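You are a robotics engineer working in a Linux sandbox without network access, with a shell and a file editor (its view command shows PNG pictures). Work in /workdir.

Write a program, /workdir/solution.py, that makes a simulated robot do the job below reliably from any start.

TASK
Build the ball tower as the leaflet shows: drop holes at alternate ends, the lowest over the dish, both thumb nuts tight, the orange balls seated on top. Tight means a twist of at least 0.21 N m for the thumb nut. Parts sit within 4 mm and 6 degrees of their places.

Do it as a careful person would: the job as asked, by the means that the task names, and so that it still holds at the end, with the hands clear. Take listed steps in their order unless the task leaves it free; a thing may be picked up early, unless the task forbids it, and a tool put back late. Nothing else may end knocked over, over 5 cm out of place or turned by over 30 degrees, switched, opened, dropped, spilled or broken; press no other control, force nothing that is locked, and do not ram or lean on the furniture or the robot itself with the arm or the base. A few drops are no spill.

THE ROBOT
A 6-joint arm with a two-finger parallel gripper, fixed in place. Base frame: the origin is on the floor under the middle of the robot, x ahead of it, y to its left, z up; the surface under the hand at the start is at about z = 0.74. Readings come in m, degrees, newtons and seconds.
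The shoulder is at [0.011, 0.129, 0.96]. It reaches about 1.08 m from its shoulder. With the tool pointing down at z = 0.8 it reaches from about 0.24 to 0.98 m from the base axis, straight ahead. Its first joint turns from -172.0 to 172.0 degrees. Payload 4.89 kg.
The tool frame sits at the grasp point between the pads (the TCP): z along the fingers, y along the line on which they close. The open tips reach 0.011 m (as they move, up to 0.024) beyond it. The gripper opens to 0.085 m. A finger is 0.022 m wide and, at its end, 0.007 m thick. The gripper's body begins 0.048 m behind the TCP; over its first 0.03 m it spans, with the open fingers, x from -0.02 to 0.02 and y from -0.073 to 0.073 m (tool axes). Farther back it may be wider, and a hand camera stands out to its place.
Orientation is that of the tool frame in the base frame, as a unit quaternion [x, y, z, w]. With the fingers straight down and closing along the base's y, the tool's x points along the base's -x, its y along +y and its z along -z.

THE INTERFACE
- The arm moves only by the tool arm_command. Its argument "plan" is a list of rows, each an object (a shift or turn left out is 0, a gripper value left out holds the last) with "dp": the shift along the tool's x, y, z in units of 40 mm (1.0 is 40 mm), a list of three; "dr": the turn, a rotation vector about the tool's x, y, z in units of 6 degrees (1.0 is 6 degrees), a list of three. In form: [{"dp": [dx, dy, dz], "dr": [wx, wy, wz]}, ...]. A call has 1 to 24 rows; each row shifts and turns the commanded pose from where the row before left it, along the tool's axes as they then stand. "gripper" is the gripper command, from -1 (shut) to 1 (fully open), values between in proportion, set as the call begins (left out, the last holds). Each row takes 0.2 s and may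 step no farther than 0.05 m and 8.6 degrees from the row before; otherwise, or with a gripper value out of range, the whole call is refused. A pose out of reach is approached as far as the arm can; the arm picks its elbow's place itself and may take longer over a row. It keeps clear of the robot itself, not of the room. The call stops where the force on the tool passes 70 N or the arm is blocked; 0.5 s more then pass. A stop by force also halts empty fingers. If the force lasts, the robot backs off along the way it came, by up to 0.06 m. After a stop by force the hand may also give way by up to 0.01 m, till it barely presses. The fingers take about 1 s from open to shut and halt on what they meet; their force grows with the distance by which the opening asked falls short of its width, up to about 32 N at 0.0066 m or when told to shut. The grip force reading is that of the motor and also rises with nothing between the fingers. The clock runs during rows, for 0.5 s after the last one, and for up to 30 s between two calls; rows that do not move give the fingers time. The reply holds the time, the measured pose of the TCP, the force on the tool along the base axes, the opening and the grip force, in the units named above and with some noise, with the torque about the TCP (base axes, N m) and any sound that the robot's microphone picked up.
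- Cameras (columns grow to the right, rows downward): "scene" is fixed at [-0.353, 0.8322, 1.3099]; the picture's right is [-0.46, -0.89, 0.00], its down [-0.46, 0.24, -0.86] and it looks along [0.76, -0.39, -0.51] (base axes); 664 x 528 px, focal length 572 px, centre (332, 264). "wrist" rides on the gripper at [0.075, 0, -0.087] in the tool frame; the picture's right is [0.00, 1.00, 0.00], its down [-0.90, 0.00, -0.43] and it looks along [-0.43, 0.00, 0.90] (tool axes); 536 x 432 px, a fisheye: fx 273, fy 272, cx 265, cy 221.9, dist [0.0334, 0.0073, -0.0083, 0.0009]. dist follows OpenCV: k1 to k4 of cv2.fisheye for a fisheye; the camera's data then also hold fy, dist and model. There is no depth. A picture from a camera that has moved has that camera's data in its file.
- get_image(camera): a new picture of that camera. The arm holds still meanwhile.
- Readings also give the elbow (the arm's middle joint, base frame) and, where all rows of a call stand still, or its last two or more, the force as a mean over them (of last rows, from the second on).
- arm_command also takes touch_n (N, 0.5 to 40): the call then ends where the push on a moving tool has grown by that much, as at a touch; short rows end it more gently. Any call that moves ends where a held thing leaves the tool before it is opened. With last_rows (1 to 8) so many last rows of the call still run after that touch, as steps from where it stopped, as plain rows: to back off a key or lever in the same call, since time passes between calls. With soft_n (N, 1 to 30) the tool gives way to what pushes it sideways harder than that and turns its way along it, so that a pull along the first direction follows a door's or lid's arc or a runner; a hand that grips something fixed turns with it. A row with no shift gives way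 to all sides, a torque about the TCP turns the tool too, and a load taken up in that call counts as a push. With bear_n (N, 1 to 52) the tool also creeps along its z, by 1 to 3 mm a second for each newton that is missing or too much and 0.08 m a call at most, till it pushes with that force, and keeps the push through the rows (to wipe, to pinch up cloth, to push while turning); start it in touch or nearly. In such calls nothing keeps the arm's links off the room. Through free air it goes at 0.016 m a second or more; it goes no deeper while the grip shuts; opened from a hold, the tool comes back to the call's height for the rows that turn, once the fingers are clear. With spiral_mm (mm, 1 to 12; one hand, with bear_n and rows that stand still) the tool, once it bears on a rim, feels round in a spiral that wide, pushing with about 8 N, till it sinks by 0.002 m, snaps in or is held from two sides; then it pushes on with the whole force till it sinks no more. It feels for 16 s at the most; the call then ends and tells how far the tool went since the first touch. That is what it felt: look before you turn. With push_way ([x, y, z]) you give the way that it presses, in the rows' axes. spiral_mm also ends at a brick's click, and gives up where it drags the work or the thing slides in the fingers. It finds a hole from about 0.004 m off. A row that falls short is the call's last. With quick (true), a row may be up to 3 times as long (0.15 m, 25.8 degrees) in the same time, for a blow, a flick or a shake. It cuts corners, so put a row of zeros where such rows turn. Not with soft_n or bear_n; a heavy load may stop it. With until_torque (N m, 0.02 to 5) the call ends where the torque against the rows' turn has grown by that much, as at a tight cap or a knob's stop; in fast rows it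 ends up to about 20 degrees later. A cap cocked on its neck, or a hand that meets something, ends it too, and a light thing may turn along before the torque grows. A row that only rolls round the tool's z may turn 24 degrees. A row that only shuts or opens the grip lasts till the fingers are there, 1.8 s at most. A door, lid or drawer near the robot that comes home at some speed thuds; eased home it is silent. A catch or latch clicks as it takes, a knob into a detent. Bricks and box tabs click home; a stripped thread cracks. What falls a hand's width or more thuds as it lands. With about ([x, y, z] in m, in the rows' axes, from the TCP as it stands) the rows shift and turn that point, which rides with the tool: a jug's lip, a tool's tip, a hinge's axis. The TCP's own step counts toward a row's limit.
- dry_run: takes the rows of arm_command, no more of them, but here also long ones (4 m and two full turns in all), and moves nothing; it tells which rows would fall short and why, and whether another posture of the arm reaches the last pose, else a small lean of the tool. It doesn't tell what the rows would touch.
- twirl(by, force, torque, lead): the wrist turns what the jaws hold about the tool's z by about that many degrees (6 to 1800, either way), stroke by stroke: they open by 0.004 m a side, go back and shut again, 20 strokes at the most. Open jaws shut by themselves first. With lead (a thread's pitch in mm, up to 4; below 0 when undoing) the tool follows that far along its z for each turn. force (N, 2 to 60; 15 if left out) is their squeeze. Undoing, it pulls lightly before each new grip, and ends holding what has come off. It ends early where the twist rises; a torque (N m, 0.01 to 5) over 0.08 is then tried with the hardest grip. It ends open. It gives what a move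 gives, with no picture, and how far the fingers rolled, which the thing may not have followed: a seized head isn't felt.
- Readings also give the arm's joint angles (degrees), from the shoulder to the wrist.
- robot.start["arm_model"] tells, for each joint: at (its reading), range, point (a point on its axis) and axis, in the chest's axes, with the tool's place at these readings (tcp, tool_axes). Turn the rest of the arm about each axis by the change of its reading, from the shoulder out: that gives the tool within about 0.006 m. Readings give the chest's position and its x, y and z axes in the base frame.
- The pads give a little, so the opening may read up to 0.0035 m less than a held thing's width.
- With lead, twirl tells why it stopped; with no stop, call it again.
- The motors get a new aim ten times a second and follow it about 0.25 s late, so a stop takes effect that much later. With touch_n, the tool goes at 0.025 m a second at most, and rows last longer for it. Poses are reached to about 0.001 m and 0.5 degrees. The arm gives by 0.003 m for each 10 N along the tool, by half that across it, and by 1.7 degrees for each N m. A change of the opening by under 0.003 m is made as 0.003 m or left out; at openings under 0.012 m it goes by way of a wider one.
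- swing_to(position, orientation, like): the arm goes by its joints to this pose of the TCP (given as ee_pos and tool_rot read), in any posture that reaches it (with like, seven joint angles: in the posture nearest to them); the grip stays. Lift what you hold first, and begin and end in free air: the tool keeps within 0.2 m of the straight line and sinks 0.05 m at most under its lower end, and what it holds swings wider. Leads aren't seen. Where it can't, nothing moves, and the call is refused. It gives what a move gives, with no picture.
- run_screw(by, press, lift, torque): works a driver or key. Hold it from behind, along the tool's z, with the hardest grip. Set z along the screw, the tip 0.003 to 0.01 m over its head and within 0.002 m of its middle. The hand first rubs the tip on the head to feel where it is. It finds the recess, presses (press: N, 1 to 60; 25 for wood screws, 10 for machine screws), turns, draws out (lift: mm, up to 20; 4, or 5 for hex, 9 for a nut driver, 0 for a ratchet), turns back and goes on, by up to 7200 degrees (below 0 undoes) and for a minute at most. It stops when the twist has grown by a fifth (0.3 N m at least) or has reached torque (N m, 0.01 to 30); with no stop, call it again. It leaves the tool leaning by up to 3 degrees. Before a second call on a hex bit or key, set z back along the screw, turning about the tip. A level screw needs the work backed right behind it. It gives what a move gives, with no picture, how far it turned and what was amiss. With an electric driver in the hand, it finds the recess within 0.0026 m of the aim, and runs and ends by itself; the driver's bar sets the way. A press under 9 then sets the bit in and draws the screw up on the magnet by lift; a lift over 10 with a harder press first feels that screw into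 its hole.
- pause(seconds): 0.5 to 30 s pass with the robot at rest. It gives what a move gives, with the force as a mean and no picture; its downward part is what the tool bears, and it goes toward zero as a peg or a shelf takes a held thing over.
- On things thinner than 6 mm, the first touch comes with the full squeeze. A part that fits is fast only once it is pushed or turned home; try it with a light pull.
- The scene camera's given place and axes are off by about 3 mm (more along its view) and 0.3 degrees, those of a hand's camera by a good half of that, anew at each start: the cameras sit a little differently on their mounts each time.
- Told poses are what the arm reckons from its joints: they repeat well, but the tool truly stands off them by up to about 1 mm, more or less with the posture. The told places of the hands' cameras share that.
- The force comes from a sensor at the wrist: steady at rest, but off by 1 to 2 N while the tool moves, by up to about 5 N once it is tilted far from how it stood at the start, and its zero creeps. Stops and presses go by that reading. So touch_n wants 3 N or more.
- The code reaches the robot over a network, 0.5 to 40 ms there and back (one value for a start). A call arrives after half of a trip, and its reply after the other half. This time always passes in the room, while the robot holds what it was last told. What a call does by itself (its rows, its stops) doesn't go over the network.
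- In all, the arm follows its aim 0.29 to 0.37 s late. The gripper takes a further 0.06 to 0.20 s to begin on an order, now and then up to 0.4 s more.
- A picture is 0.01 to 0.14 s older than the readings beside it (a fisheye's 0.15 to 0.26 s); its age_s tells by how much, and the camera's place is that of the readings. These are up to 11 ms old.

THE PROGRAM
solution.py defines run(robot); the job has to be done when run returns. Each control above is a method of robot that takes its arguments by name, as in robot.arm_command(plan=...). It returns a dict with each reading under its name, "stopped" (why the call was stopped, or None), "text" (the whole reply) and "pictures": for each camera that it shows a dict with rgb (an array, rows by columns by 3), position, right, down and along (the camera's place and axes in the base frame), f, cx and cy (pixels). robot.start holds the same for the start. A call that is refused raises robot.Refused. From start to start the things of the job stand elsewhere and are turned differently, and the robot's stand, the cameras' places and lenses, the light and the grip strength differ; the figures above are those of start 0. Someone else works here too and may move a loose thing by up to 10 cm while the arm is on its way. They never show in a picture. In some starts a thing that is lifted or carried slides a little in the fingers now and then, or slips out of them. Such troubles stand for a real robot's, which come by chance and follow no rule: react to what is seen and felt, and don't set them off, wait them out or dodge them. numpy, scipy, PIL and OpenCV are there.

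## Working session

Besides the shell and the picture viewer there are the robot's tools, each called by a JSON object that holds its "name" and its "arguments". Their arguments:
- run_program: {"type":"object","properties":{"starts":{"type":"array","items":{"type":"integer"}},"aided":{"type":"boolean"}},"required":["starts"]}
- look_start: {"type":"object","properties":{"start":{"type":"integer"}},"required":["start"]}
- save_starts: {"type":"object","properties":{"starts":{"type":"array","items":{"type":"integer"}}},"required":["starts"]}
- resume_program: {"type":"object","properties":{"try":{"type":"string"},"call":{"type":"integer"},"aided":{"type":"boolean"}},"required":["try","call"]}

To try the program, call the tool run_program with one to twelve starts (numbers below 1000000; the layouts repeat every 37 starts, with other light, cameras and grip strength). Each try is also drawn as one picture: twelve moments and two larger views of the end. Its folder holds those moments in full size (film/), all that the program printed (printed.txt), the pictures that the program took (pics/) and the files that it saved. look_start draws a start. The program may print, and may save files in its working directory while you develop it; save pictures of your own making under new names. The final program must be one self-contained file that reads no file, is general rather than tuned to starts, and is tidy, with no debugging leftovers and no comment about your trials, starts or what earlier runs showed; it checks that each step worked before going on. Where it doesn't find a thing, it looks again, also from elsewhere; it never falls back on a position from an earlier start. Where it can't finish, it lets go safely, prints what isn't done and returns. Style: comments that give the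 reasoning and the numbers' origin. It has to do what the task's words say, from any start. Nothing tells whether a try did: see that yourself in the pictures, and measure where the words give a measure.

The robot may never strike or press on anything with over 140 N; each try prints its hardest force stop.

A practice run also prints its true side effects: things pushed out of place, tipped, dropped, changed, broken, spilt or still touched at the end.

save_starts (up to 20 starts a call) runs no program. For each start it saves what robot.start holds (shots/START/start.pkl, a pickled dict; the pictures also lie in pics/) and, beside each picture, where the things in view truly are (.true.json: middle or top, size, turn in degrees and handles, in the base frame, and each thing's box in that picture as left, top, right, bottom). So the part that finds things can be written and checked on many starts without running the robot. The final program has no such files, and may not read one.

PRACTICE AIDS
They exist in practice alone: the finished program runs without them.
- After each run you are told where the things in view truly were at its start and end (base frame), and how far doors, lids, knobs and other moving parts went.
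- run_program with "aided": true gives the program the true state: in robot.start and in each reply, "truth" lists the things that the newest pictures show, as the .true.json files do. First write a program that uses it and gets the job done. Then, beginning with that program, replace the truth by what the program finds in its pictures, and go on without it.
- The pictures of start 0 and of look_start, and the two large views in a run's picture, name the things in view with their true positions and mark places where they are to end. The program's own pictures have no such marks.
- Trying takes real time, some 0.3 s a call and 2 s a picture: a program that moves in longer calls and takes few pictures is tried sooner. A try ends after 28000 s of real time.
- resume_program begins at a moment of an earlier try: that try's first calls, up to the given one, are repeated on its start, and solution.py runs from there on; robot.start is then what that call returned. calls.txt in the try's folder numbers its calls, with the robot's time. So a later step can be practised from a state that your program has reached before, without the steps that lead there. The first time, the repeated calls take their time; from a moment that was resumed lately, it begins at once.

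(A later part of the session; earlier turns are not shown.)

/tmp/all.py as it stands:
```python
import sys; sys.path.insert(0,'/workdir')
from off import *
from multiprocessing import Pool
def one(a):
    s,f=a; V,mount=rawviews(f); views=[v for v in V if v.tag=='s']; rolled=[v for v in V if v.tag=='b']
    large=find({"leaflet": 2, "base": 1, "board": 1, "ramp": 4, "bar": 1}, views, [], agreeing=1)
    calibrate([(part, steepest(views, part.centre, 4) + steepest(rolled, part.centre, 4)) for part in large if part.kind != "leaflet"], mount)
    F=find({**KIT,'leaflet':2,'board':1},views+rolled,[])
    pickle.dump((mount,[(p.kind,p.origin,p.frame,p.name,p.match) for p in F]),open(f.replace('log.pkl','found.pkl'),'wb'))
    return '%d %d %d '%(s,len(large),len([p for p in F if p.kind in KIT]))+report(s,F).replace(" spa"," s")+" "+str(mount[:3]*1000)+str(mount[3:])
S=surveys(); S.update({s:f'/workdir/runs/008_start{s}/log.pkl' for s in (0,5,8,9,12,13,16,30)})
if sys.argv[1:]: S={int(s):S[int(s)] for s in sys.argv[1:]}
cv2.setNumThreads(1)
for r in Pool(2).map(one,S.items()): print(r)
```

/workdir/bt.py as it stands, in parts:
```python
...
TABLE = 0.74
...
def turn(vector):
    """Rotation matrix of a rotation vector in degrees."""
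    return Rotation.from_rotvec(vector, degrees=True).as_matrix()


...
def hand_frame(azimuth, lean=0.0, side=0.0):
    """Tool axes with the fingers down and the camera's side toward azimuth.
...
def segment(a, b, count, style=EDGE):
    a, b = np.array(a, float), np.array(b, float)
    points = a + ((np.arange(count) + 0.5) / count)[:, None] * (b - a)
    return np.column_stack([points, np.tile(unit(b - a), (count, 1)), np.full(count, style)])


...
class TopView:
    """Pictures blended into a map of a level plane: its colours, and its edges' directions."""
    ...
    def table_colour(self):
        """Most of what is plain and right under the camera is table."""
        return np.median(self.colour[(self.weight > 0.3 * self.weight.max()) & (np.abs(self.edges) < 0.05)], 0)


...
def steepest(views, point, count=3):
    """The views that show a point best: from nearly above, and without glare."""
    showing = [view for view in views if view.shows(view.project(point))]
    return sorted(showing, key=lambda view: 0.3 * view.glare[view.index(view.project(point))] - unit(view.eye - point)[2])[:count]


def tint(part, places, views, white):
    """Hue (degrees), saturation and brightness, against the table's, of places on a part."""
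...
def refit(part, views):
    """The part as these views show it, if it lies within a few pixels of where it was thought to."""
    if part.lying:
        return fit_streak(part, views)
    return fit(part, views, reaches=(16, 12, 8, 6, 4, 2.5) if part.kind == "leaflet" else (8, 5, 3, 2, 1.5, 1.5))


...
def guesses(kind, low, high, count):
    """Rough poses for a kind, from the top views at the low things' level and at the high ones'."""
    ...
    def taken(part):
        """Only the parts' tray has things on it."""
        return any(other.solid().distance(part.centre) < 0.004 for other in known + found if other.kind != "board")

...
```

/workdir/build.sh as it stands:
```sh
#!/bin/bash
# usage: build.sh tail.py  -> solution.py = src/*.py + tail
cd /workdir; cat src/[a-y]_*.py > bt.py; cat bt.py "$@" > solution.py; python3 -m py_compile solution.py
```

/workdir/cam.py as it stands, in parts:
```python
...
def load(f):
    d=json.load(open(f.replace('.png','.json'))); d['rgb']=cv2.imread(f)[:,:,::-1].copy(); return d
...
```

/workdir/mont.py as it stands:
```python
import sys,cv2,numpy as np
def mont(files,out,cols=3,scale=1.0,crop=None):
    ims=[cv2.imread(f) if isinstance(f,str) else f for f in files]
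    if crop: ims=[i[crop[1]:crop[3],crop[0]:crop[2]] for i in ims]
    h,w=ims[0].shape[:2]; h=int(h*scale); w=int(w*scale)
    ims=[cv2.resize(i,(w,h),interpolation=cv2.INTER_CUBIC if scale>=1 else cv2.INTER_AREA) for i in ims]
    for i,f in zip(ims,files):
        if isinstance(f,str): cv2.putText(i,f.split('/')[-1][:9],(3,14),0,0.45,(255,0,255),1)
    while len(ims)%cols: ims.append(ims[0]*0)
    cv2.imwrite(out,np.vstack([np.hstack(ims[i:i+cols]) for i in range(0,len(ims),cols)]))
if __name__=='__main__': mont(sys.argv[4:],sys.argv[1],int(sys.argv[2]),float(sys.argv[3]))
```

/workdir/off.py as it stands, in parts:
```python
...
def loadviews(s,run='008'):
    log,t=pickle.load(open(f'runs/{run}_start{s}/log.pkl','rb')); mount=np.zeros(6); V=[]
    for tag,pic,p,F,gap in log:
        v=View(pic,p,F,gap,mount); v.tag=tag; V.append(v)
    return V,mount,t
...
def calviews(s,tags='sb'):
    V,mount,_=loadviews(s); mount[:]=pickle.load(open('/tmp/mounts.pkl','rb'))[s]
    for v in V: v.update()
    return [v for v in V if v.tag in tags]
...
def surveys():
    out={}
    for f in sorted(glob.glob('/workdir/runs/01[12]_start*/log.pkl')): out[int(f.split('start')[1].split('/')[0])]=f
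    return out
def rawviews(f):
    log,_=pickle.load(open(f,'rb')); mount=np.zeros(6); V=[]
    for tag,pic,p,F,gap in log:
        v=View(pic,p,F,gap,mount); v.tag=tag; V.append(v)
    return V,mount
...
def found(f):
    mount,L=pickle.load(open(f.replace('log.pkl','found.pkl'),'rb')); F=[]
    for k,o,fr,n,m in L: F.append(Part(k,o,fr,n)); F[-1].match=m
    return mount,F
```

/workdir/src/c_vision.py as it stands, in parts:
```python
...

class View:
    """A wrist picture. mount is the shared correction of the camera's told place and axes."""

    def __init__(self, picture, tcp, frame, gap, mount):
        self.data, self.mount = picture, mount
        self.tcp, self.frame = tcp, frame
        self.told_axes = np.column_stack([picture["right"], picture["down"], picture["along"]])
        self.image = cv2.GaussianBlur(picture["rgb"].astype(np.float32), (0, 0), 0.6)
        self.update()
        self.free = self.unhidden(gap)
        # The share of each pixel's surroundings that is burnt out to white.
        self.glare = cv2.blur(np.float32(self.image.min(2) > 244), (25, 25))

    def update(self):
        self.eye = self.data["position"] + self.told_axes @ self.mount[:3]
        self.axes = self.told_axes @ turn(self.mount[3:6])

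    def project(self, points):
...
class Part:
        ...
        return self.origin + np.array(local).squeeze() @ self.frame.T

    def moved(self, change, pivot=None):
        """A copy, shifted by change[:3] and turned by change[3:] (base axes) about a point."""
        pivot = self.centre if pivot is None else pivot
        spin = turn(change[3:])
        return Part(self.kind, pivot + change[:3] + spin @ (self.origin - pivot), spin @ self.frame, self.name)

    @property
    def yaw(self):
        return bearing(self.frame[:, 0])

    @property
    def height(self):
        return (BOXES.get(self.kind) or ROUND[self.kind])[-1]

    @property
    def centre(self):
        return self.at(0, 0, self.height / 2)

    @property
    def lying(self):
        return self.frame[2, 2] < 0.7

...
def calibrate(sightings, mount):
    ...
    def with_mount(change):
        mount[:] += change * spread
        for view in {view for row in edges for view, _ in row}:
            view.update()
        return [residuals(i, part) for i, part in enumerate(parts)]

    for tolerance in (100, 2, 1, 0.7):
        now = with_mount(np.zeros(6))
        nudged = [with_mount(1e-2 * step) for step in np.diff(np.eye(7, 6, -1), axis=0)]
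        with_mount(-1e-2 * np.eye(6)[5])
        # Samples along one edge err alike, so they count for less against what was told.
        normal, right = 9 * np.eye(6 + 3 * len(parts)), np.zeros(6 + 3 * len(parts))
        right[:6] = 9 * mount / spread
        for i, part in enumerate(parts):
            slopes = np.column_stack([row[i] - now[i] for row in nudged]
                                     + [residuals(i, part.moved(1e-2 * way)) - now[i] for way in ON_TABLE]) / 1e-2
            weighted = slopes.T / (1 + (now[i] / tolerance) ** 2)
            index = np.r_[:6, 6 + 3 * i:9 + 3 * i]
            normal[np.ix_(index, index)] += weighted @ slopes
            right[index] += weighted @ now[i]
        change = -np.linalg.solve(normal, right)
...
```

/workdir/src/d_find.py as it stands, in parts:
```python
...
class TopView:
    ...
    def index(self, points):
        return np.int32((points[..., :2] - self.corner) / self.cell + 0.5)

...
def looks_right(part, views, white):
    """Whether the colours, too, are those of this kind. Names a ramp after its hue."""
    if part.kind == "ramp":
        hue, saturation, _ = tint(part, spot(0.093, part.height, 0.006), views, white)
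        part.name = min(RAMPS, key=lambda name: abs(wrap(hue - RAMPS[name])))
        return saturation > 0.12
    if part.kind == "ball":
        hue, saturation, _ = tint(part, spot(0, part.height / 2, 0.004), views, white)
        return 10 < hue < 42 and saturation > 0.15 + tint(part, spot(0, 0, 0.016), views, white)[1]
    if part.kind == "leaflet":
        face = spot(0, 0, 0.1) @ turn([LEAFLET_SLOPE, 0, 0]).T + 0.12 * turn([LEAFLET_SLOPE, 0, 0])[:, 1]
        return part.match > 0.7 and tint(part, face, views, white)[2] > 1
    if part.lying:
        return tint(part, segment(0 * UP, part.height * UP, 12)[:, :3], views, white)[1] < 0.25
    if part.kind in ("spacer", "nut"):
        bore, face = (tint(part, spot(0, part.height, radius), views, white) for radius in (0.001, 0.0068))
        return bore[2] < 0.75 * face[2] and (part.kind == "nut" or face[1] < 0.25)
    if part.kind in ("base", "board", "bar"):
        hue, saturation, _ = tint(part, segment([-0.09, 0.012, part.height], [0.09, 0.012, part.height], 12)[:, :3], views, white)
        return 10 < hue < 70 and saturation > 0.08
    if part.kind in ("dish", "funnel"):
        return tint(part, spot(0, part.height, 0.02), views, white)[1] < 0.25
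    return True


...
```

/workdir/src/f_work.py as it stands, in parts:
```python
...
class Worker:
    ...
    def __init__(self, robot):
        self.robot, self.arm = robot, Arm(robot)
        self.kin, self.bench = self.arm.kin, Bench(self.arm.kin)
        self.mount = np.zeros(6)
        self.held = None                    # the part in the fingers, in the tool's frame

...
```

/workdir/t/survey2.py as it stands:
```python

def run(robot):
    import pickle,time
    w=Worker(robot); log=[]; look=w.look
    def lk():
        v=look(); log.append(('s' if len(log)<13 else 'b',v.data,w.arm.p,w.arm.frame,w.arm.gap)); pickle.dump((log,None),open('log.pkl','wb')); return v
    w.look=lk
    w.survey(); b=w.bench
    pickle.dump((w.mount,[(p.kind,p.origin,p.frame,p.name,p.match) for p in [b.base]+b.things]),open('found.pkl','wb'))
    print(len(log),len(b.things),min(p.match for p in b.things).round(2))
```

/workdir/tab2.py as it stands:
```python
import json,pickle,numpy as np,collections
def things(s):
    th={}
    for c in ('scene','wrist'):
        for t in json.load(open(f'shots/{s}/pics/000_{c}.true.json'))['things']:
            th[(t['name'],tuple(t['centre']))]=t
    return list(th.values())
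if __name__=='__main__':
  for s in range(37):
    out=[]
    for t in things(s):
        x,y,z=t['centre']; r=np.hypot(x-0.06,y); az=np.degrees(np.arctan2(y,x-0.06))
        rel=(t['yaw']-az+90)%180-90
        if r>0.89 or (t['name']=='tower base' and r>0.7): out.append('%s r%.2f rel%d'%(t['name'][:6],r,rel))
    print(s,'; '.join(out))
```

View /workdir/v/a.png

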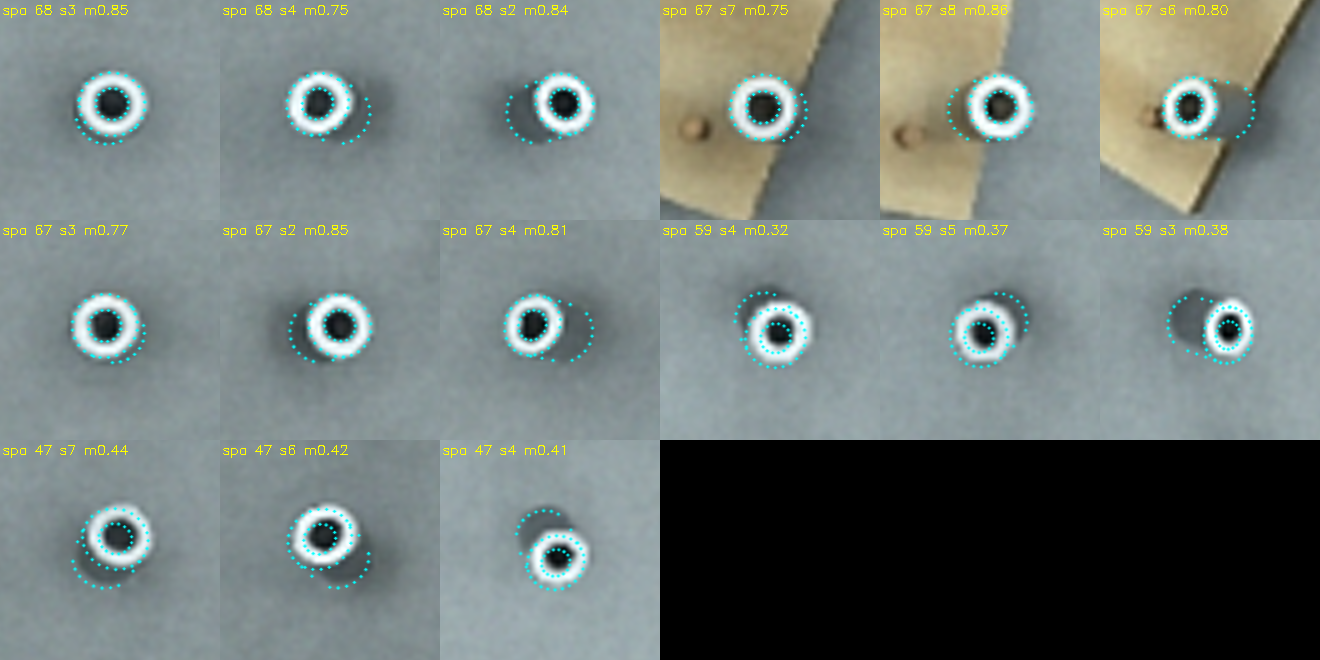

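```bash
cd /workdir && python3 - <<'E'
import re
p='src/c_vision.py'; s=open(p).read()
s=s.replace('''class View:
    """A wrist picture. mount is the shared correction of the camera's told place and axes."""
''','''class Mount:
    """How far the wrist camera's true place and axes are off the told ones, in its own axes."""

    def __init__(self):
        self.set(np.zeros(6))

    def set(self, error):
        self.error, self.shift, self.spin = error, error[:3], turn(error[3:])


class View:
    """A wrist picture, with the tool's pose when it was taken."""
''')
s=s.replace('''        self.update()
        self.free =''','''        self.free =''')
s=s.replace('''    def update(self):
        self.eye = self.data["position"] + self.told_axes @ self.mount[:3]
        self.axes = self.told_axes @ turn(self.mount[3:6])
''','''    @property
    def eye(self):
        return self.data["position"] + self.told_axes @ self.mount.shift

    @property
    def axes(self):
        return self.told_axes @ self.mount.spin
''')
s=s.replace('''        mount[:] += change * spread
        for view in {view for row in edges for view, _ in row}:
            view.update()
''','''        mount.set(mount.error + change * spread)
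''')
s=s.replace("right[:6] = 9 * mount / spread","right[:6] = 9 * mount.error / spread")
open(p,'w').write(s)
p='src/f_work.py'; s=open(p).read(); s=s.replace("self.mount = np.zeros(6)","self.mount = Mount()"); open(p,'w').write(s)
p='off.py'; s=open(p).read(); s=s.replace("mount=np.zeros(6)","mount=Mount()").replace("mount[:]=pickle.load(open('/tmp/mounts.pkl','rb'))[s]\n    for v in V: v.update()","mount.set(pickle.load(open('/tmp/mounts.pkl','rb'))[s])")
s+='''
def allsurveys():
    S=surveys(); S.update({s:f'/workdir/runs/008_start{s}/log.pkl' for s in (0,5,8,9,12,13,16,30)}); return S
def survey_data(s):
    f=allsurveys()[s]; V,mount=rawviews(f); m,F=found(f); mount.set(m); return [v for v in V if v.tag in 'sb'],F
'''
open(p,'w').write(s)
p='/tmp/all.py'; s=open(p).read(); s=s.replace("pickle.dump((mount,","pickle.dump((mount.error,").replace("mount[:3]","mount.error[:3]").replace("mount[3:]","mount.error[3:]"); open(p,'w').write(s)
p='t/survey2.py'; s=open(p).read(); s=s.replace("w.mount,","w.mount.error,"); open(p,'w').write(s)
E
./build.sh t/survey2.py && export OMP_NUM_THREADS=1 && time python3 /tmp/all.py | cut -c1-170
```

```text
38 7 20 lea92 bas91 boa93 yel93 blu91 red90 gre81 bar88 fun66 dis82 nut87 nut87 bal?91 bal89 s91 s90 s90 s87 s86 s86 s86 s85 [3.04 1.68 1.45][ 0.06 -0.15 -0.06]
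39 8 20 lea93 bas89 boa94 red93 yel93 blu90 gre86 bar94 fun74 dis81 nut90 nut88 bal90 bal?90 s91 s88 s87 s87 s87 s86 s86 s83 [ 1.4  -1.2  -1.81][ 0.09 -0.01  0.06]
40 8 20 lea77 bas86 boa92 yel93 red88 blu86 gre85 bar84 fun72 dis84 nut84 nut81 bal86 bal?85 s90 s88 s87 s86 s83 s83 s81 s81 [-0.05  1.37 -1.73][ 0.06  0.04 -0.02]
41 8 20 lea89 bas89 boa93 red91 yel91 blu88 gre88 bar93 fun83 dis85 nut88 nut88 bal?90 bal89 s90 s89 s88 s88 s88 s87 s87 s86 [ 2.5   0.46 -3.11][ 0.01 -0.    0.12]
43 8 20 lea91 bas91 boa91 yel89 blu82 gre81 red79 bar81 fun74 dis80 nut87 nut86 bal81 bal?78 s84 s83 s82 s80 s80 s80 s79 s77 [ 2.07  0.96 -3.39][-0.26 -0.1   0.16]
44 8 20 lea91 lea87 bas91 boa88 red91 blu89 gre88 yel85 bar81 fun72 dis82 nut85 nut82 bal?86 bal86 s83 s78 s77 s77 s76 s75 s74 sL100 [-0.16 -0.26  1.74][-0.09  0.   -0.03
47 7 18 lea80 bas80 boa50 blu92 red88 yel84 gre78 bar87 fun85 dis68 nut86 nut84 bal83 bal?80 s76 s68 s67 s66 s66 s61 [ 0.86  1.34 -3.82][-0.08 -0.09  0.07]
48 8 20 lea91 bas89 boa94 yel84 blu82 red82 gre79 bar76 fun66 dis78 nut85 nut84 bal84 bal?81 s80 s77 s76 s75 s75 s74 s74 sL66 [ 1.09  1.97 -2.42][ 0.01 -0.06 -0.06]
52 9 20 lea86 lea86 bas88 boa91 red90 yel89 blu86 gre78 bar76 fun74 dis83 nut85 nut82 bal88 bal?86 s87 s83 s82 s82 s81 s80 s77 s74 [ 0.07 -0.8  -0.83][0.04 0.02 0.07]
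57 8 20 lea93 bas91 boa91 red91 blu89 yel88 gre82 bar87 fun72 dis84 nut85 nut80 bal?80 bal79 s85 s84 s83 s82 s80 s80 s78 s78 [ 0.65  1.71 -0.79][-0.15  0.01  0.  ]
58 6 20 lea93 bas91 boa94 yel92 blu92 red91 gre85 bar92 fun77 dis80 nut89 nut87 bal?92 bal90 s91 s90 s89 s88 s88 s87 s87 s84 [ 0.86  1.77 -3.3 ][-0.13 -0.02 -0.05]
59 7 19 lea90 bas89 blu90 yel89 red89 gre83 bar89 fun62 dis78 nut85 nut84 bal89 bal?87 s88 s88 s88 s86 s85 s82 s!51 [ 1.01  1.79 -1.39][-0.13  0.09  0.07]
60 8 20 lea93 bas92 boa94 blu92 yel91 red89 gre83 bar83 fun69 dis81 nut89 nut87 bal?88 bal88 s89 s88 s84 s84 s84 s83 s81 s78 [-0.38  2.1  -4.4 ][-0.    0.1   0.04]
61 8 20 lea91 bas90 boa93 yel93 red92 blu90 gre79 bar93 fun70 dis82 nut88 nut87 bal90 bal?89 s92 s90 s90 s90 s89 s89 s88 s88 [ 1.92  1.06 -1.46][-0.11  0.09 -0.11]
0 8 20 lea92 bas86 boa91 red88 yel85 blu83 gre74 bar77 fun73 dis84 nut86 nut83 bal87 bal?86 s83 s82 s81 s81 s81 s80 s78 sL89 [-0.89 -0.27  3.47][-0.09  0.11 -0.15]
5 7 20 lea93 lea87 bas91 boa90 red93 yel92 blu91 gre82 bar89 fun71 dis83 nut91 nut88 bal?91 bal89 s91 s88 s87 s87 s86 s85 s85 sL66 [ 0.46  0.77 -0.63][-0.09  0.03  0.01]
8 8 20 lea82 bas90 boa93 blu88 yel86 red84 gre82 bar82 fun82 dis84 nut85 nut80 bal?89 bal89 s87 s87 s86 s86 s85 s84 s81 sL92 [ 1.15 -0.21  0.36][ 0.1   0.1  -0.14]
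9 5 20 lea92 bas90 boa93 yel93 blu92 gre88 red83 bar93 fun70 dis82 nut91 nut87 bal?90 bal90 s90 s90 s90 s90 s89 s89 s89 sL91 [ 2.6  -0.63 -2.77][-0.01 -0.02 -0.07]
12 8 20 lea90 lea88 bas90 boa91 yel92 blu92 red91 gre87 bar91 fun81 dis81 nut91 nut89 bal?90 bal88 s90 s90 s90 s88 s87 s86 s85 s84 [ 0.71 -0.87 -3.21][0.08 0.14 0.13]
13 7 20 lea85 bas90 boa93 yel93 blu88 gre87 red82 bar93 fun70 dis75 nut87 nut85 bal91 bal?88 s91 s89 s89 s86 s84 s82 s82 s73 [0.47 3.12 3.81][-0.2   0.02 -0.12]
16 7 20 lea94 bas90 boa94 red93 yel93 blu86 gre82 bar91 fun75 dis83 nut92 nut89 bal?85 bal80 s88 s88 s87 s87 s87 s86 s85 sL99 [ 1.78 -1.44 -4.9 ][-0.03  0.1  -0.1 ]
30 8 20 lea91 lea89 bas91 boa92 red94 blu93 gre87 yel84 bar89 fun77 dis84 nut88 nut88 bal?91 bal88 s88 s87 s85 s85 s85 s84 s84 s83 [-0.97  0.59 -4.13][ 0.03 -0.02 -0.21]
real	2m3.249s
user	3m37.942s
sys	0m3.965s
```

```bash
cd /workdir && cat > /tmp/v2.py <<'E'
import sys; sys.path.insert(0,'/workdir')
from off import *
ims=[]
for s in (47,59):
    V,F=survey_data(s)
    low=TopView(V,TABLE+.012)
    im=np.uint8(np.clip(low.colour,0,255))[::-1,::-1,::-1].copy()
    e=np.uint8(np.clip(np.abs(low.edges)*255,0,255))[::-1,::-1]
    for o in guesses('board',low,low,1):
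        p=o[0]; q=refit(p,steepest(V,p.centre,3)); print(s,p.origin,p.yaw,q.origin,q.yaw,q.match, tint(q, segment([-0.09, 0.012, q.height], [0.09, 0.012, q.height], 12)[:, :3], steepest(V,p.centre,3), low.table_colour()))
    ims+=[im,cv2.cvtColor(e,8)]
mont(ims,'v/a.png',2,.8)
E
python3 /tmp/v2.py
```

```text
47 [-0.07  1.05  0.74] 138.0 [-0.08  1.05  0.74] 134.59319450236856 0.46200716180518087 [350.11   0.05   1.15]
47 [0.35 0.61 0.74] 135.0 [0.35 0.61 0.74] 135.27596294349712 0.6080304018211372 [354.44   0.05   1.15]
47 [-0.11  1.08  0.74] 138.0 [-0.11  1.08  0.74] 134.52427485992473 0.3796879072656046 [351.65   0.05   1.15]
47 [0.07 0.91 0.74] 132.0 [0.06 0.91 0.74] 134.60891254110857 0.45678321300133246 [350.38   0.05   1.15]
47 [0.78 0.21 0.74] 129.0 [0.79 0.21 0.74] 129.3542552975756 0.36767726837291514 [7.77 0.06 0.78]
47 [-0.01  1.17  0.74] 135.0 [-0.01  1.18  0.74] 135.09041508799467 0.5016953746590384 [26.43  0.52  0.91]
47 [0.68 0.67 0.74] 135.0 [0.69 0.67 0.74] 135.33524555306124 0.3652141003397452 [16.06  0.13  1.01]
59 [0.39 0.67 0.74] 135.0 [0.39 0.68 0.74] 133.19879263633842 0.8614631661598225 [98.61  0.11  1.2 ]
59 [-0.08  1.12  0.74] 138.0 [-0.08  1.12  0.74] 135.00987948241863 0.4039223133789196 [210.95   0.14   1.3 ]
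59 [0.06 0.98 0.74] 132.0 [0.06 0.98 0.74] 134.82624214925977 0.415606158065707 [210.7    0.14   1.3 ]
59 [0.2  1.03 0.74] 135.0 [0.2  1.04 0.74] 134.9483676507178 0.401979048974926 [18.39  0.16  0.67]
59 [0.68 0.75 0.74] 132.0 [0.68 0.75 0.74] 131.81795929297428 0.4019868675300421 [34.36  0.42  0.83]
59 [-0.1   1.15  0.74] 135.0 [-0.11  1.15  0.74] 134.2876346939372 0.3632155218612147 [209.79   0.14   1.29]
59 [0.03 1.02 0.74] 132.0 [0.03 1.02 0.74] 135.24071436592925 0.4086274562529333 [210.89   0.14   1.29]
```

View /workdir/v/a.png

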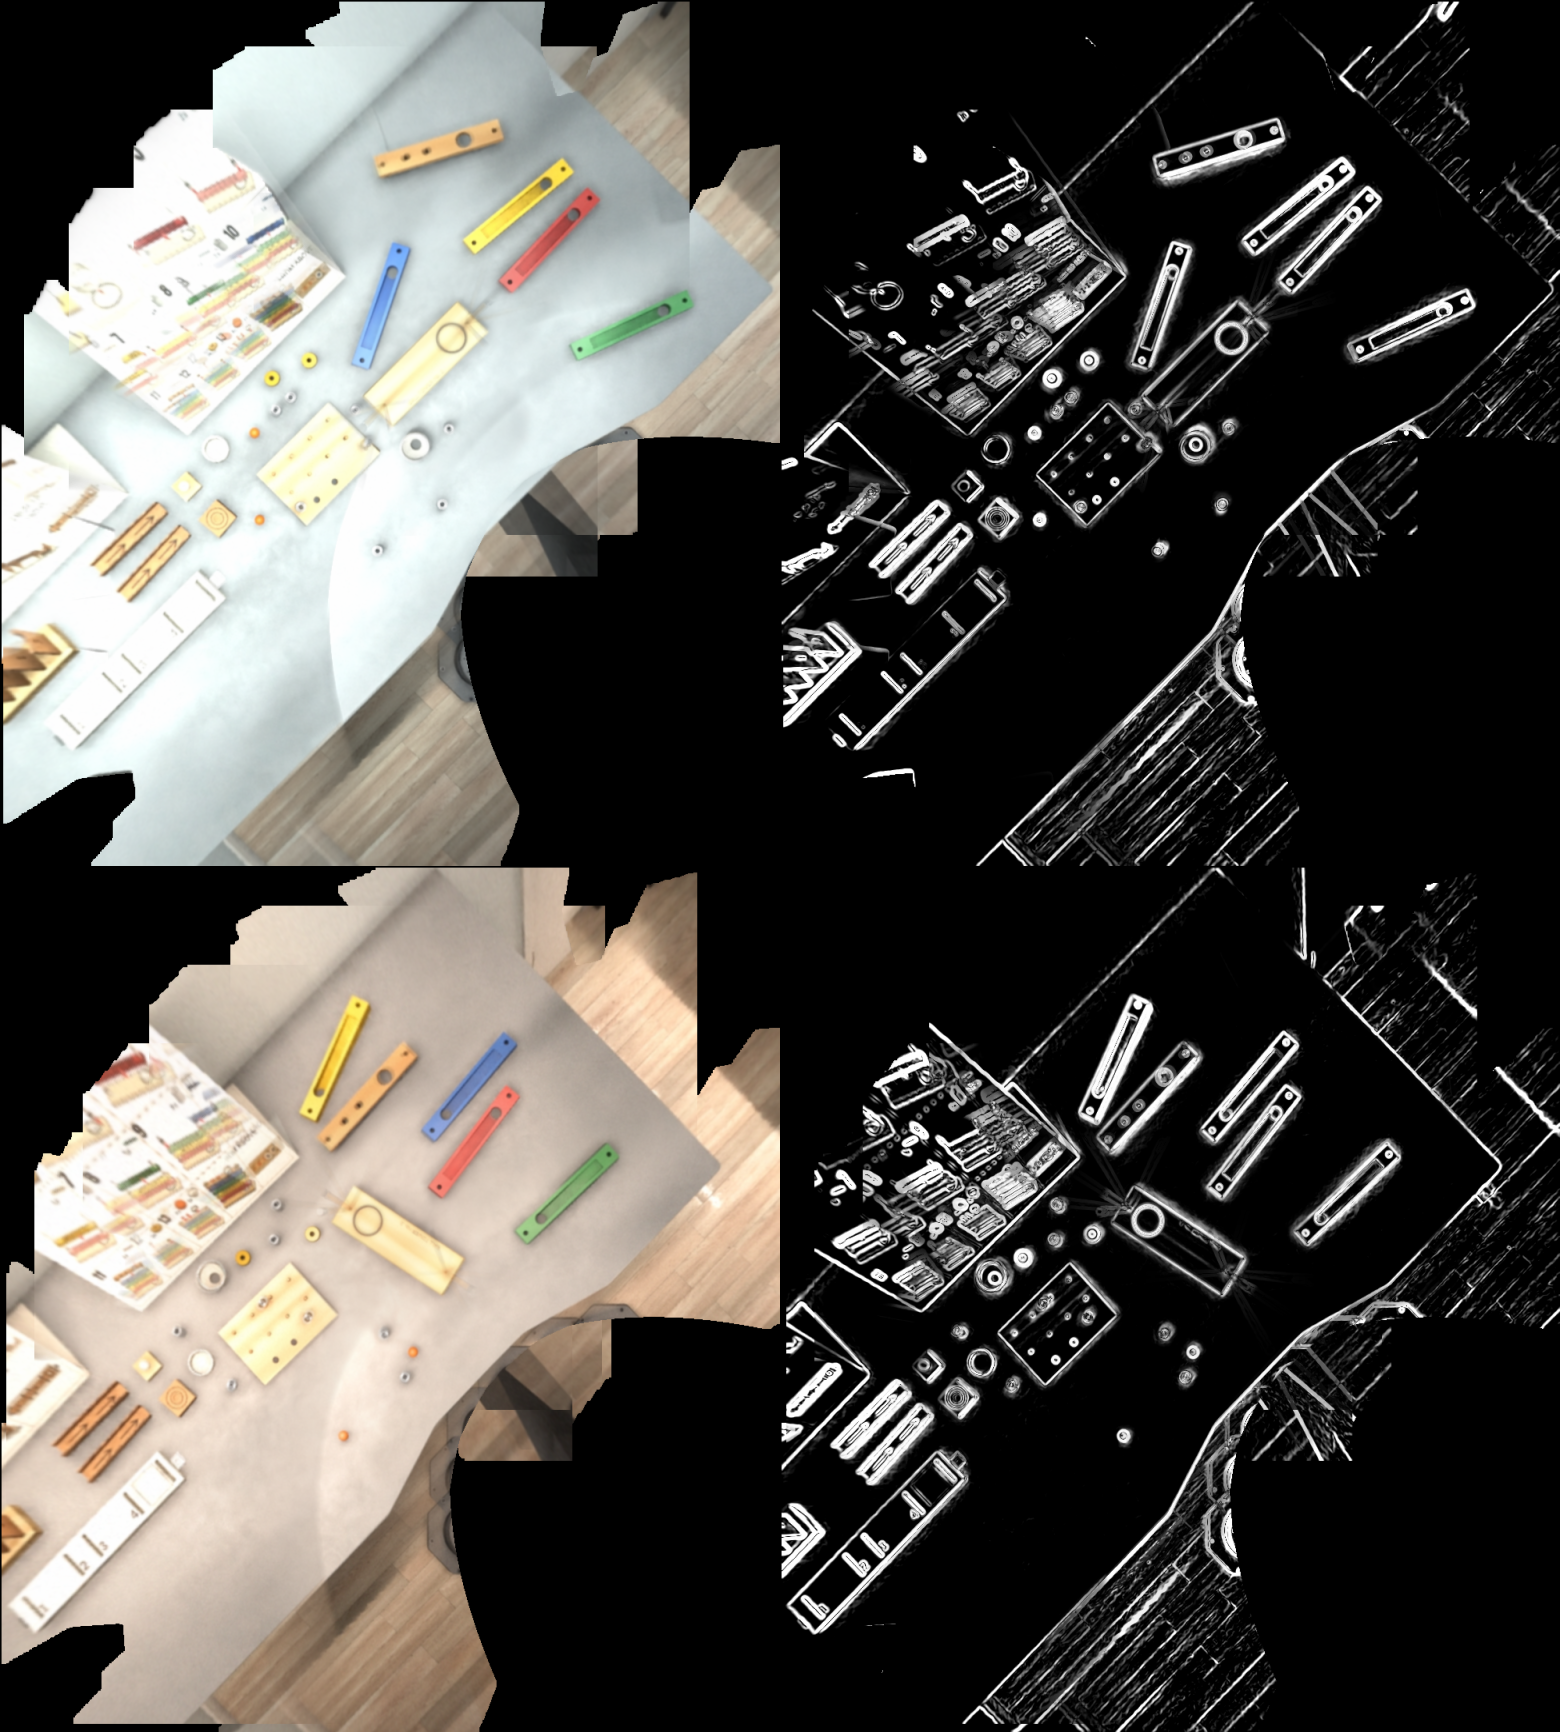

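```bash
cd /workdir && python3 - <<'E'
p='src/d_find.py'; s=open(p).read()
a=s.index('    if part.kind in ("base", "board", "bar"):'); b=s.index('    if part.kind in ("dish", "funnel"):')
s=s[:a]+s[b:]
s=s.replace('''[1] < 0.25
    return True
''','''[1] < 0.25
    # Pale wood burns out to white in strong light, so it goes by its outline alone.
    return part.match > 0.55
''')
open(p,'w').write(s)
E
./build.sh t/survey2.py && export OMP_NUM_THREADS=1 && time python3 /tmp/all.py 47 59 | cut -c1-170; cat x0.py; cat tab2.py | head -30
```

```text
47 7 19 lea80 bas80 boa60 blu92 red88 yel84 gre78 bar87 fun85 dis68 nut86 nut84 bal83 bal?80 s76 s68 s67 s66 s66 s63 s61 [ 0.86  1.34 -3.82][-0.08 -0.09  0.07]
59 7 20 lea91 bas88 boa87 blu90 yel90 red89 gre84 bar88 fun63 dis79 nut85 nut84 bal89 bal?87 s88 s88 s87 s87 s84 s83 s79 s78 [ 1.01  1.65 -1.27][-0.14  0.08  0.09]
import numpy as np, os, time, pickle
from scipy.spatial.transform import Rotation as Rot
def down(az, lean=0, side=0):
    a=np.radians(az); x=np.array([np.cos(a),np.sin(a),0]); z=np.array([0,0,-1.]); y=np.cross(z,x)
    return np.column_stack([x,y,z])@Rot.from_rotvec([0,np.radians(lean),0]).as_matrix()@Rot.from_rotvec([np.radians(side),0,0]).as_matrix()
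class X:
    def __init__(s,robot): s.robot=robot; s.r=robot.start
    def pose(s): return np.array(s.r['ee_pos']), Rot.from_quat(s.r['tool_rot']).as_matrix()
    def show(s,tag):
        r=s.r; print(tag,r['time_s'],r['ee_pos'],'F',r['contact_force'],'T',r['torque'],'gap',r['finger_gap'],r['grasp_force'],(r['stopped'] or '')[:60],[l for l in r['text'].split('\n') if l.split(':')[0] not in ('time_s','ee_pos','tool_rot','contact_force','torque','finger_gap','grasp_force','joint angles','elbow','chest position','chest axes') and not l.startswith(('joints allow','stopped'))])
    def cmd(s,tag='',**k):
        s.r=s.robot.arm_command(**k); s.show(tag); return s.r
    def go(s,p,R=None,still=2,step=0.04,tag=None,**k):
        p0,R0=s.pose(); p=np.array(p,float)
        if R is None: R=s.R
        s.R=R
        w=Rot.from_matrix(R0.T@R).as_rotvec()
        n=int(max(1,np.ceil(np.linalg.norm(p-p0)/step),np.ceil(np.degrees(np.linalg.norm(w))/8)))
        rows=[]
        for i in range(n):
            Ri=R0@Rot.from_rotvec(w*i/n).as_matrix()
            rows.append({'dp':(Ri.T@(p-p0)/n/0.04).tolist(),'dr':(np.degrees(w)/n/6).tolist()})
        rows+=[{'dp':[0,0,0]}]*still
        for i in range(0,len(rows),24):
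            s.r=s.robot.arm_command(plan=rows[i:i+24],**k)
        p1,R1=s.pose()
        if tag: s.show(tag+' err %s %s'%(np.round((p1-p)*1000,1),np.round(np.degrees(Rot.from_matrix(R1.T@R).as_rotvec()),2)))
    def over(s,p,R,h=1.03,**k):
        p0,R0=s.pose()
        s.go([p0[0],p0[1],h],R0,0); s.go([p[0],p[1],h],R,0); s.go(p,R,**k)
    def grip(s,w,n=5,tag='grip'):
        s.cmd(tag,plan=[{'dp':[0,0,0]}]*n,gripper=float(np.clip(w/0.085*2-1,-1,1)))
    def pic(s,c='wrist'):
        r=s.robot.get_image(camera=c); return r
    def truth(s,name,near=None):
        t=[t for t in s.pic('scene')['truth'] if t['name'].startswith(name)]
        if near is not None: t=sorted(t,key=lambda t:np.hypot(t['centre'][0]-near[0],t['centre'][1]-near[1]))[:1]
        print('truth',[(q['name'],q['centre'],q['yaw'],q['tilt']) for q in t]); return t
import json,pickle,numpy as np,collections
def things(s):
    th={}
    for c in ('scene','wrist'):
        for t in json.load(open(f'shots/{s}/pics/000_{c}.true.json'))['things']:
            th[(t['name'],tuple(t['centre']))]=t
    return list(th.values())
if __name__=='__main__':
  for s in range(37):
    out=[]
    for t in things(s):
        x,y,z=t['centre']; r=np.hypot(x-0.06,y); az=np.degrees(np.arctan2(y,x-0.06))
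        rel=(t['yaw']-az+90)%180-90
        if r>0.89 or (t['name']=='tower base' and r>0.7): out.append('%s r%.2f rel%d'%(t['name'][:6],r,rel))
    print(s,'; '.join(out))
real	0m12.639s
user	0m23.080s
sys	0m0.634s
```

```bash
cd /workdir && ls runs | tr '\n' ' '; ls t; for d in runs/009* runs/010*; do echo == $d; head -c 3500 $d/printed.txt; done
```

```text
002_start1 004_start0 005_start0 006_start0 007_start1 007_start2 007_start3 008_start0 008_start12 008_start13 008_start16 008_start30 008_start5 008_start8 008_start9 009_start0 010_start0 011_start38 011_start39 012_start40 012_start41 012_start43 012_start44 012_start47 012_start48 012_start52 012_start57 012_start58 012_start59 012_start60 012_start61 exp.py
survey.py
survey2.py
== runs/009_start0
== runs/010_start0
```

```bash
cd /workdir && ls runs/009_start0 runs/010_start0; head -c 1500 runs/010_start0/calls.txt; cat runs/010_start0/*.py | tail -40
```

```text
runs/009_start0:
calls.txt
film
film.png
out.npy
pics
printed.txt
solution.py

runs/010_start0:
calls.txt
film
film.png
out.npy
pics
printed.txt
solution.py
1 2.5 s arm_command
2 2.5 s get_image
3 3.7 s arm_command
4 5.0 s arm_command
5 6.2 s arm_command
6 7.5 s arm_command
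7 8.7 s arm_command
8 10.0 s arm_command
9 11.2 s arm_command
10 12.5 s arm_command
11 13.7 s arm_command
12 14.9 s arm_command
13 16.2 s arm_command
14 17.4 s arm_command
15 18.7 s arm_command
16 19.9 s arm_command
17 21.2 s arm_command
18 22.4 s arm_command
19 23.7 s arm_command
20 24.9 s arm_command
21 26.2 s arm_command
22 27.4 s arm_command
23 28.7 s arm_command
24 29.9 s arm_command
25 31.2 s arm_command
26 32.4 s arm_command
27 33.7 s arm_command
28 34.9 s arm_command
29 36.2 s arm_command
30 37.4 s arm_command
31 38.7 s arm_command
32 39.9 s arm_command
33 41.2 s arm_command
34 42.4 s arm_command
35 43.7 s arm_command
36 44.9 s arm_command
37 46.2 s arm_command
38 47.4 s arm_command
39 48.7 s arm_command
40 49.9 s arm_command
41 51.2 s arm_command
42 52.4 s arm_command
43 53.7 s arm_command
44 54.9 s arm_command
45 56.2 s arm_command
46 57.4 s arm_command
47 58.6 s arm_command
48 59.9 s arm_command
49 61.1 s arm_command
50 62.4 s arm_command
51 63.6 s arm_command
52 64.9 s arm_command
53 66.2 s arm_command
54 67.4 s arm_command
55 68.6 s arm_command
56 69.9 s arm_command
57 71.1 s arm_command
58 72.4 s arm_command
59 73.6 s arm_command
60 74.9 s arm_command
61 76.1 s arm_command
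62 77.4 s arm_command
63 78.6 s arm_command
64 79.9 s arm_command
65 81.1 s arm_command
66 82.4 s arm_command
67 83.6 s arm_command
68 84.9 s arm_command
69 86.1 s arm_command
        points, frames = straight_line(self.p, self.frame, np.asarray(point, float), frame, step, 6.0)
        return self.follow(points[1:], frames[1:], **options)

    def through(self, path, step=0.042, **options):
        """Along a path of joint angles, easing in and out."""
        points, frames = self.kin.pose(path)
        # The model and the arm's own reckoning differ a little; fade that out along the way.
        points += np.linspace(1, 0, len(path))[:, None] * (self.p - points[0])
        turns = Rotation.from_matrix(frames[:-1].transpose(0, 2, 1) @ frames[1:]).magnitude()
        cost = np.maximum.reduce([np.linalg.norm(np.diff(points, axis=0), axis=1) / step, np.degrees(turns) / 7.2,
                                  np.abs(np.diff(path, axis=0)).max(1) / 9.0])
        done = np.concatenate([[0], np.cumsum(cost + 1e-9)])
        speeds = np.ones(int(done[-1]) + 2)
        speeds[[0, -1]] = 0.5
        marks = np.cumsum(speeds) / speeds.sum() * done[-1]
        at = [np.column_stack([np.interp(marks, done, column) for column in table.T]) for table in (points, path)]
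        return self.follow(at[0], self.kin.pose(at[1])[1], **options)

    def wait(self, rows=3, **options):
        return self.follow([], [], still=rows, **options)

def run(robot):
    arm=Arm(robot); kin=arm.kin
    w=robot.start['pictures']['wrist']
    P=np.array([.5,.3,1.03]); F=hand_frame(150)
    arm.through(joint_line(arm.q,kin.joints(P,F)[0]),still=3)
    def cam():
        w=robot.get_image(camera='wrist')['pictures']['wrist']; return np.column_stack([w['right'],w['down'],w['along']])
    M=arm.frame.T@cam()
    cp,cF=P.copy(),F.copy(); out=[]; rng=np.random.default_rng(0)
    def step(dp,dr,pic,n=1):
        nonlocal cp,cF
        arm.note(robot.arm_command(plan=[{'dp':list(np.array(dp)/40./n),'dr':list(np.array(dr)/6./n)}]*n+[{'dp':[0,0,0]}]*2))
        cp=cp+cF@np.array(dp)/1000; cF=cF@turn(dr); Fm=cam()@M.T if pic else arm.frame
        out.append(np.r_[(cp-P)*1000,(arm.p-P)*1000,turn_between(F,cF),turn_between(F,Fm)])
    for i in range(60): step(rng.uniform(-4,4,3),[0,0,0],0)
    for i in range(20): step([0,0,rng.uniform(-10,10)],[0,0,0],0)
    for i in range(25): step([0,0,0],[0,0,rng.uniform(-2,2)],1)
    for i in range(25): step([0,0,0],rng.uniform(-2,2,3),1)
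    np.save('out.npy',out)
```

```bash
cd /workdir && python3 - <<'E'
import numpy as np
np.set_printoptions(precision=2,suppress=True,linewidth=200)
from bt import *
o=np.load('runs/010_start0/out.npy'); F=hand_frame(150)
c=o[:,:3]@F; m=o[:,3:6]@F
print('tool axes: cmd step | meas step | err')
for i in list(range(1,16))+list(range(60,70)): print(c[i]-c[i-1],m[i]-m[i-1],m[i]-c[i])
print((m-c)[:60].std(0),(m-c)[:60].mean(0))
for i in list(range(80,90))+list(range(105,113)): print(o[i,6:9]-o[i-1,6:9],o[i,9:]-o[i-1,9:],o[i,9:]-o[i,6:9])
E
tail -22 runs/009_start0/solution.py; python3 -c "
import numpy as np
np.set_printoptions(precision=2,suppress=True,linewidth=200);o=np.load('/workdir/runs/009_start0/out.npy');print(o.shape)"
```

```text
tool axes: cmd step | meas step | err
[-3.87  2.51  3.3 ] [-3.91  2.03  3.2 ] [-0.03 -0.32 -0.23]
[0.85 1.84 0.35] [1.06 2.04 1.  ] [ 0.18 -0.11  0.42]
[ 3.48  2.53 -3.98] [ 3.21  2.76 -4.3 ] [-0.09  0.13  0.1 ]
[ 2.86 -3.73  1.84] [ 3.08 -3.86  1.5 ] [ 0.14 -0.   -0.24]
[-2.59  2.91  0.33] [-2.55  2.98  0.  ] [ 0.18  0.07 -0.57]
[-1.6  -0.62 -3.77] [-1.84 -0.79 -3.8 ] [-0.06 -0.1  -0.6 ]
[-3.01  1.36  1.18] [-2.93  1.12  1.3 ] [ 0.01 -0.35 -0.47]
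[ 0.92 -0.93  3.98] [0.99 0.12 4.1 ] [ 0.08  0.7  -0.35]
[3.85 1.48 1.2 ] [3.9  0.75 1.6 ] [ 0.13 -0.03  0.04]
[ 1.51 -0.89 -2.92] [ 1.07 -0.15 -3.1 ] [-0.31  0.71 -0.14]
[ 1.77  0.2  -1.52] [ 2.01 -0.12 -0.9 ] [-0.07  0.38  0.48]
[-0.11  3.12  3.47] [0.12 2.82 3.1 ] [0.17 0.08 0.11]
[-1.14  0.57 -1.43] [-1.07  0.15 -1.2 ] [ 0.24 -0.34  0.33]
[ 0.75 -1.3  -0.87] [ 0.96 -1.13 -0.9 ] [ 0.45 -0.17  0.3 ]
[ 3.12 -2.18  0.99] [ 2.71 -1.91  0.8 ] [0.03 0.1  0.12]
[0.   0.   7.21] [-0.35  0.2   7.2 ] [ 0.31  0.06 -0.43]
[ 0.    0.   -5.06] [ 0.21 -0.24 -4.9 ] [ 0.52 -0.17 -0.27]
[ 0.    0.   -7.18] [ 0.05  0.09 -7.5 ] [ 0.57 -0.09 -0.6 ]
[0.  0.  3.4] [ 0.17 -0.1   3.1 ] [ 0.74 -0.19 -0.9 ]
[0.   0.   4.29] [0.  0.  4.9] [ 0.74 -0.19 -0.29]
[ 0.    0.   -6.66] [ 0.05  0.09 -7.3 ] [ 0.79 -0.1  -0.93]
[ 0.    0.   -2.09] [-0.05 -0.09 -2.  ] [ 0.74 -0.19 -0.85]
[0.   0.   8.21] [-0.05 -0.09  8.4 ] [ 0.69 -0.27 -0.65]
[0.   0.   1.23] [0.1  0.17 1.  ] [ 0.79 -0.1  -0.88]
[0.   0.   1.57] [-0.09  0.05  2.  ] [ 0.7  -0.05 -0.45]
[0.23 0.32 0.36] [ 0.1  -0.02 -0.24]
[ 0.    0.   -0.72] [ 0.01 -0.   -0.49] [ 0.12 -0.03  0.02]
[ 0.    0.   -1.25] [-0.01  0.03 -1.18] [ 0.11 -0.    0.1 ]
[0.   0.   0.69] [ 0.02 -0.    0.48] [ 0.13 -0.01 -0.11]
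[ 0.    0.   -1.22] [-0.    0.01 -1.  ] [0.13 0.   0.11]
[0.   0.   0.31] [-0. -0.  0.] [ 0.13  0.   -0.2 ]
[0.   0.   0.41] [ 0.  -0.   0.5] [ 0.13 -0.   -0.11]
[0.   0.   1.85] [-0.    0.    1.98] [0.12 0.   0.02]
[ 0.    0.   -1.71] [-0.   -0.01 -1.73] [ 0.12 -0.01  0.01]
[ 0.  0. -0.] [0.   0.01 0.01] [ 0.12 -0.    0.01]
[0.   0.   0.98] [ 0.02 -0.    0.99] [ 0.14 -0.01  0.03]
[ 0.54 -0.03 -1.35] [ 0.51 -0.01 -1.01] [0.11 0.07 0.02]
[ 0.67 -0.76  0.84] [ 0.48 -1.01  0.52] [-0.08 -0.18 -0.3 ]
[-0.17  0.02  1.16] [ 0.01 -0.    1.49] [ 0.1  -0.21  0.03]
[-1.61  0.36 -1.22] [-1.74  0.5  -1.4 ] [-0.03 -0.07 -0.14]
[ 1.22 -0.07  1.96] [ 1.04 -0.04  2.01] [-0.21 -0.03 -0.1 ]
[-1.25  1.86  1.21] [-1.05  1.71  1.21] [-0.01 -0.18 -0.1 ]
[-0.07  1.26  0.41] [0.07 1.59 0.47] [ 0.12  0.15 -0.04]
[ 0.58  1.64 -1.76] [ 0.45  1.43 -1.92] [-0.01 -0.06 -0.19]
        return self.follow([], [], still=rows, **options)

def run(robot):
    import pickle
    arm=Arm(robot); kin=arm.kin
    w=robot.start['pictures']['wrist']; C0=np.column_stack([w['right'],w['down'],w['along']])
    P=np.array([.5,.3,1.03]); F=hand_frame(134)
    arm.through(joint_line(arm.q,kin.joints(P,F)[0]),still=3)
    def cam():
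        w=robot.get_image(camera='wrist')['pictures']['wrist']; return np.column_stack([w['right'],w['down'],w['along']])
    M=F.T@cam(); M=arm.frame.T@cam()
    q0=kin.joints(P,F)[0]; cp,cF=P.copy(),F.copy(); out=[]
    def step(dp,dr,still=1):
        nonlocal cp,cF
        arm.note(robot.arm_command(plan=[{'dp':list(np.array(dp)/40.),'dr':list(np.array(dr)/6.)}]+[{'dp':[0,0,0]}]*still))
        cp=cp+cF@np.array(dp)/1000; cF=cF@turn(dr); Fm=cam()@M.T
        out.append(np.r_[kin.joints(cp,cF)[0]-q0,kin.joints(arm.p,Fm)[0]-q0,F.T@(cp-P)*1000,F.T@(arm.p-P)*1000,turn_between(F,cF),turn_between(F,Fm)])
    for i in range(3): step([0,0,0],[0,0,0],8)
    for d in [.1]*8+[-.1]*10+[1,0,-1,0,.3,-.3]: step([0,0,0],[0,0,d])
    for d in [.2]*8+[-.2]*10+[2,0,-2,0]: step([d,0,0],[0,0,0])
    for d in [2]*10+[-2]*6: step([0,0,d],[0,0,0])
    np.save('out.npy',out)
(65, 24)
```

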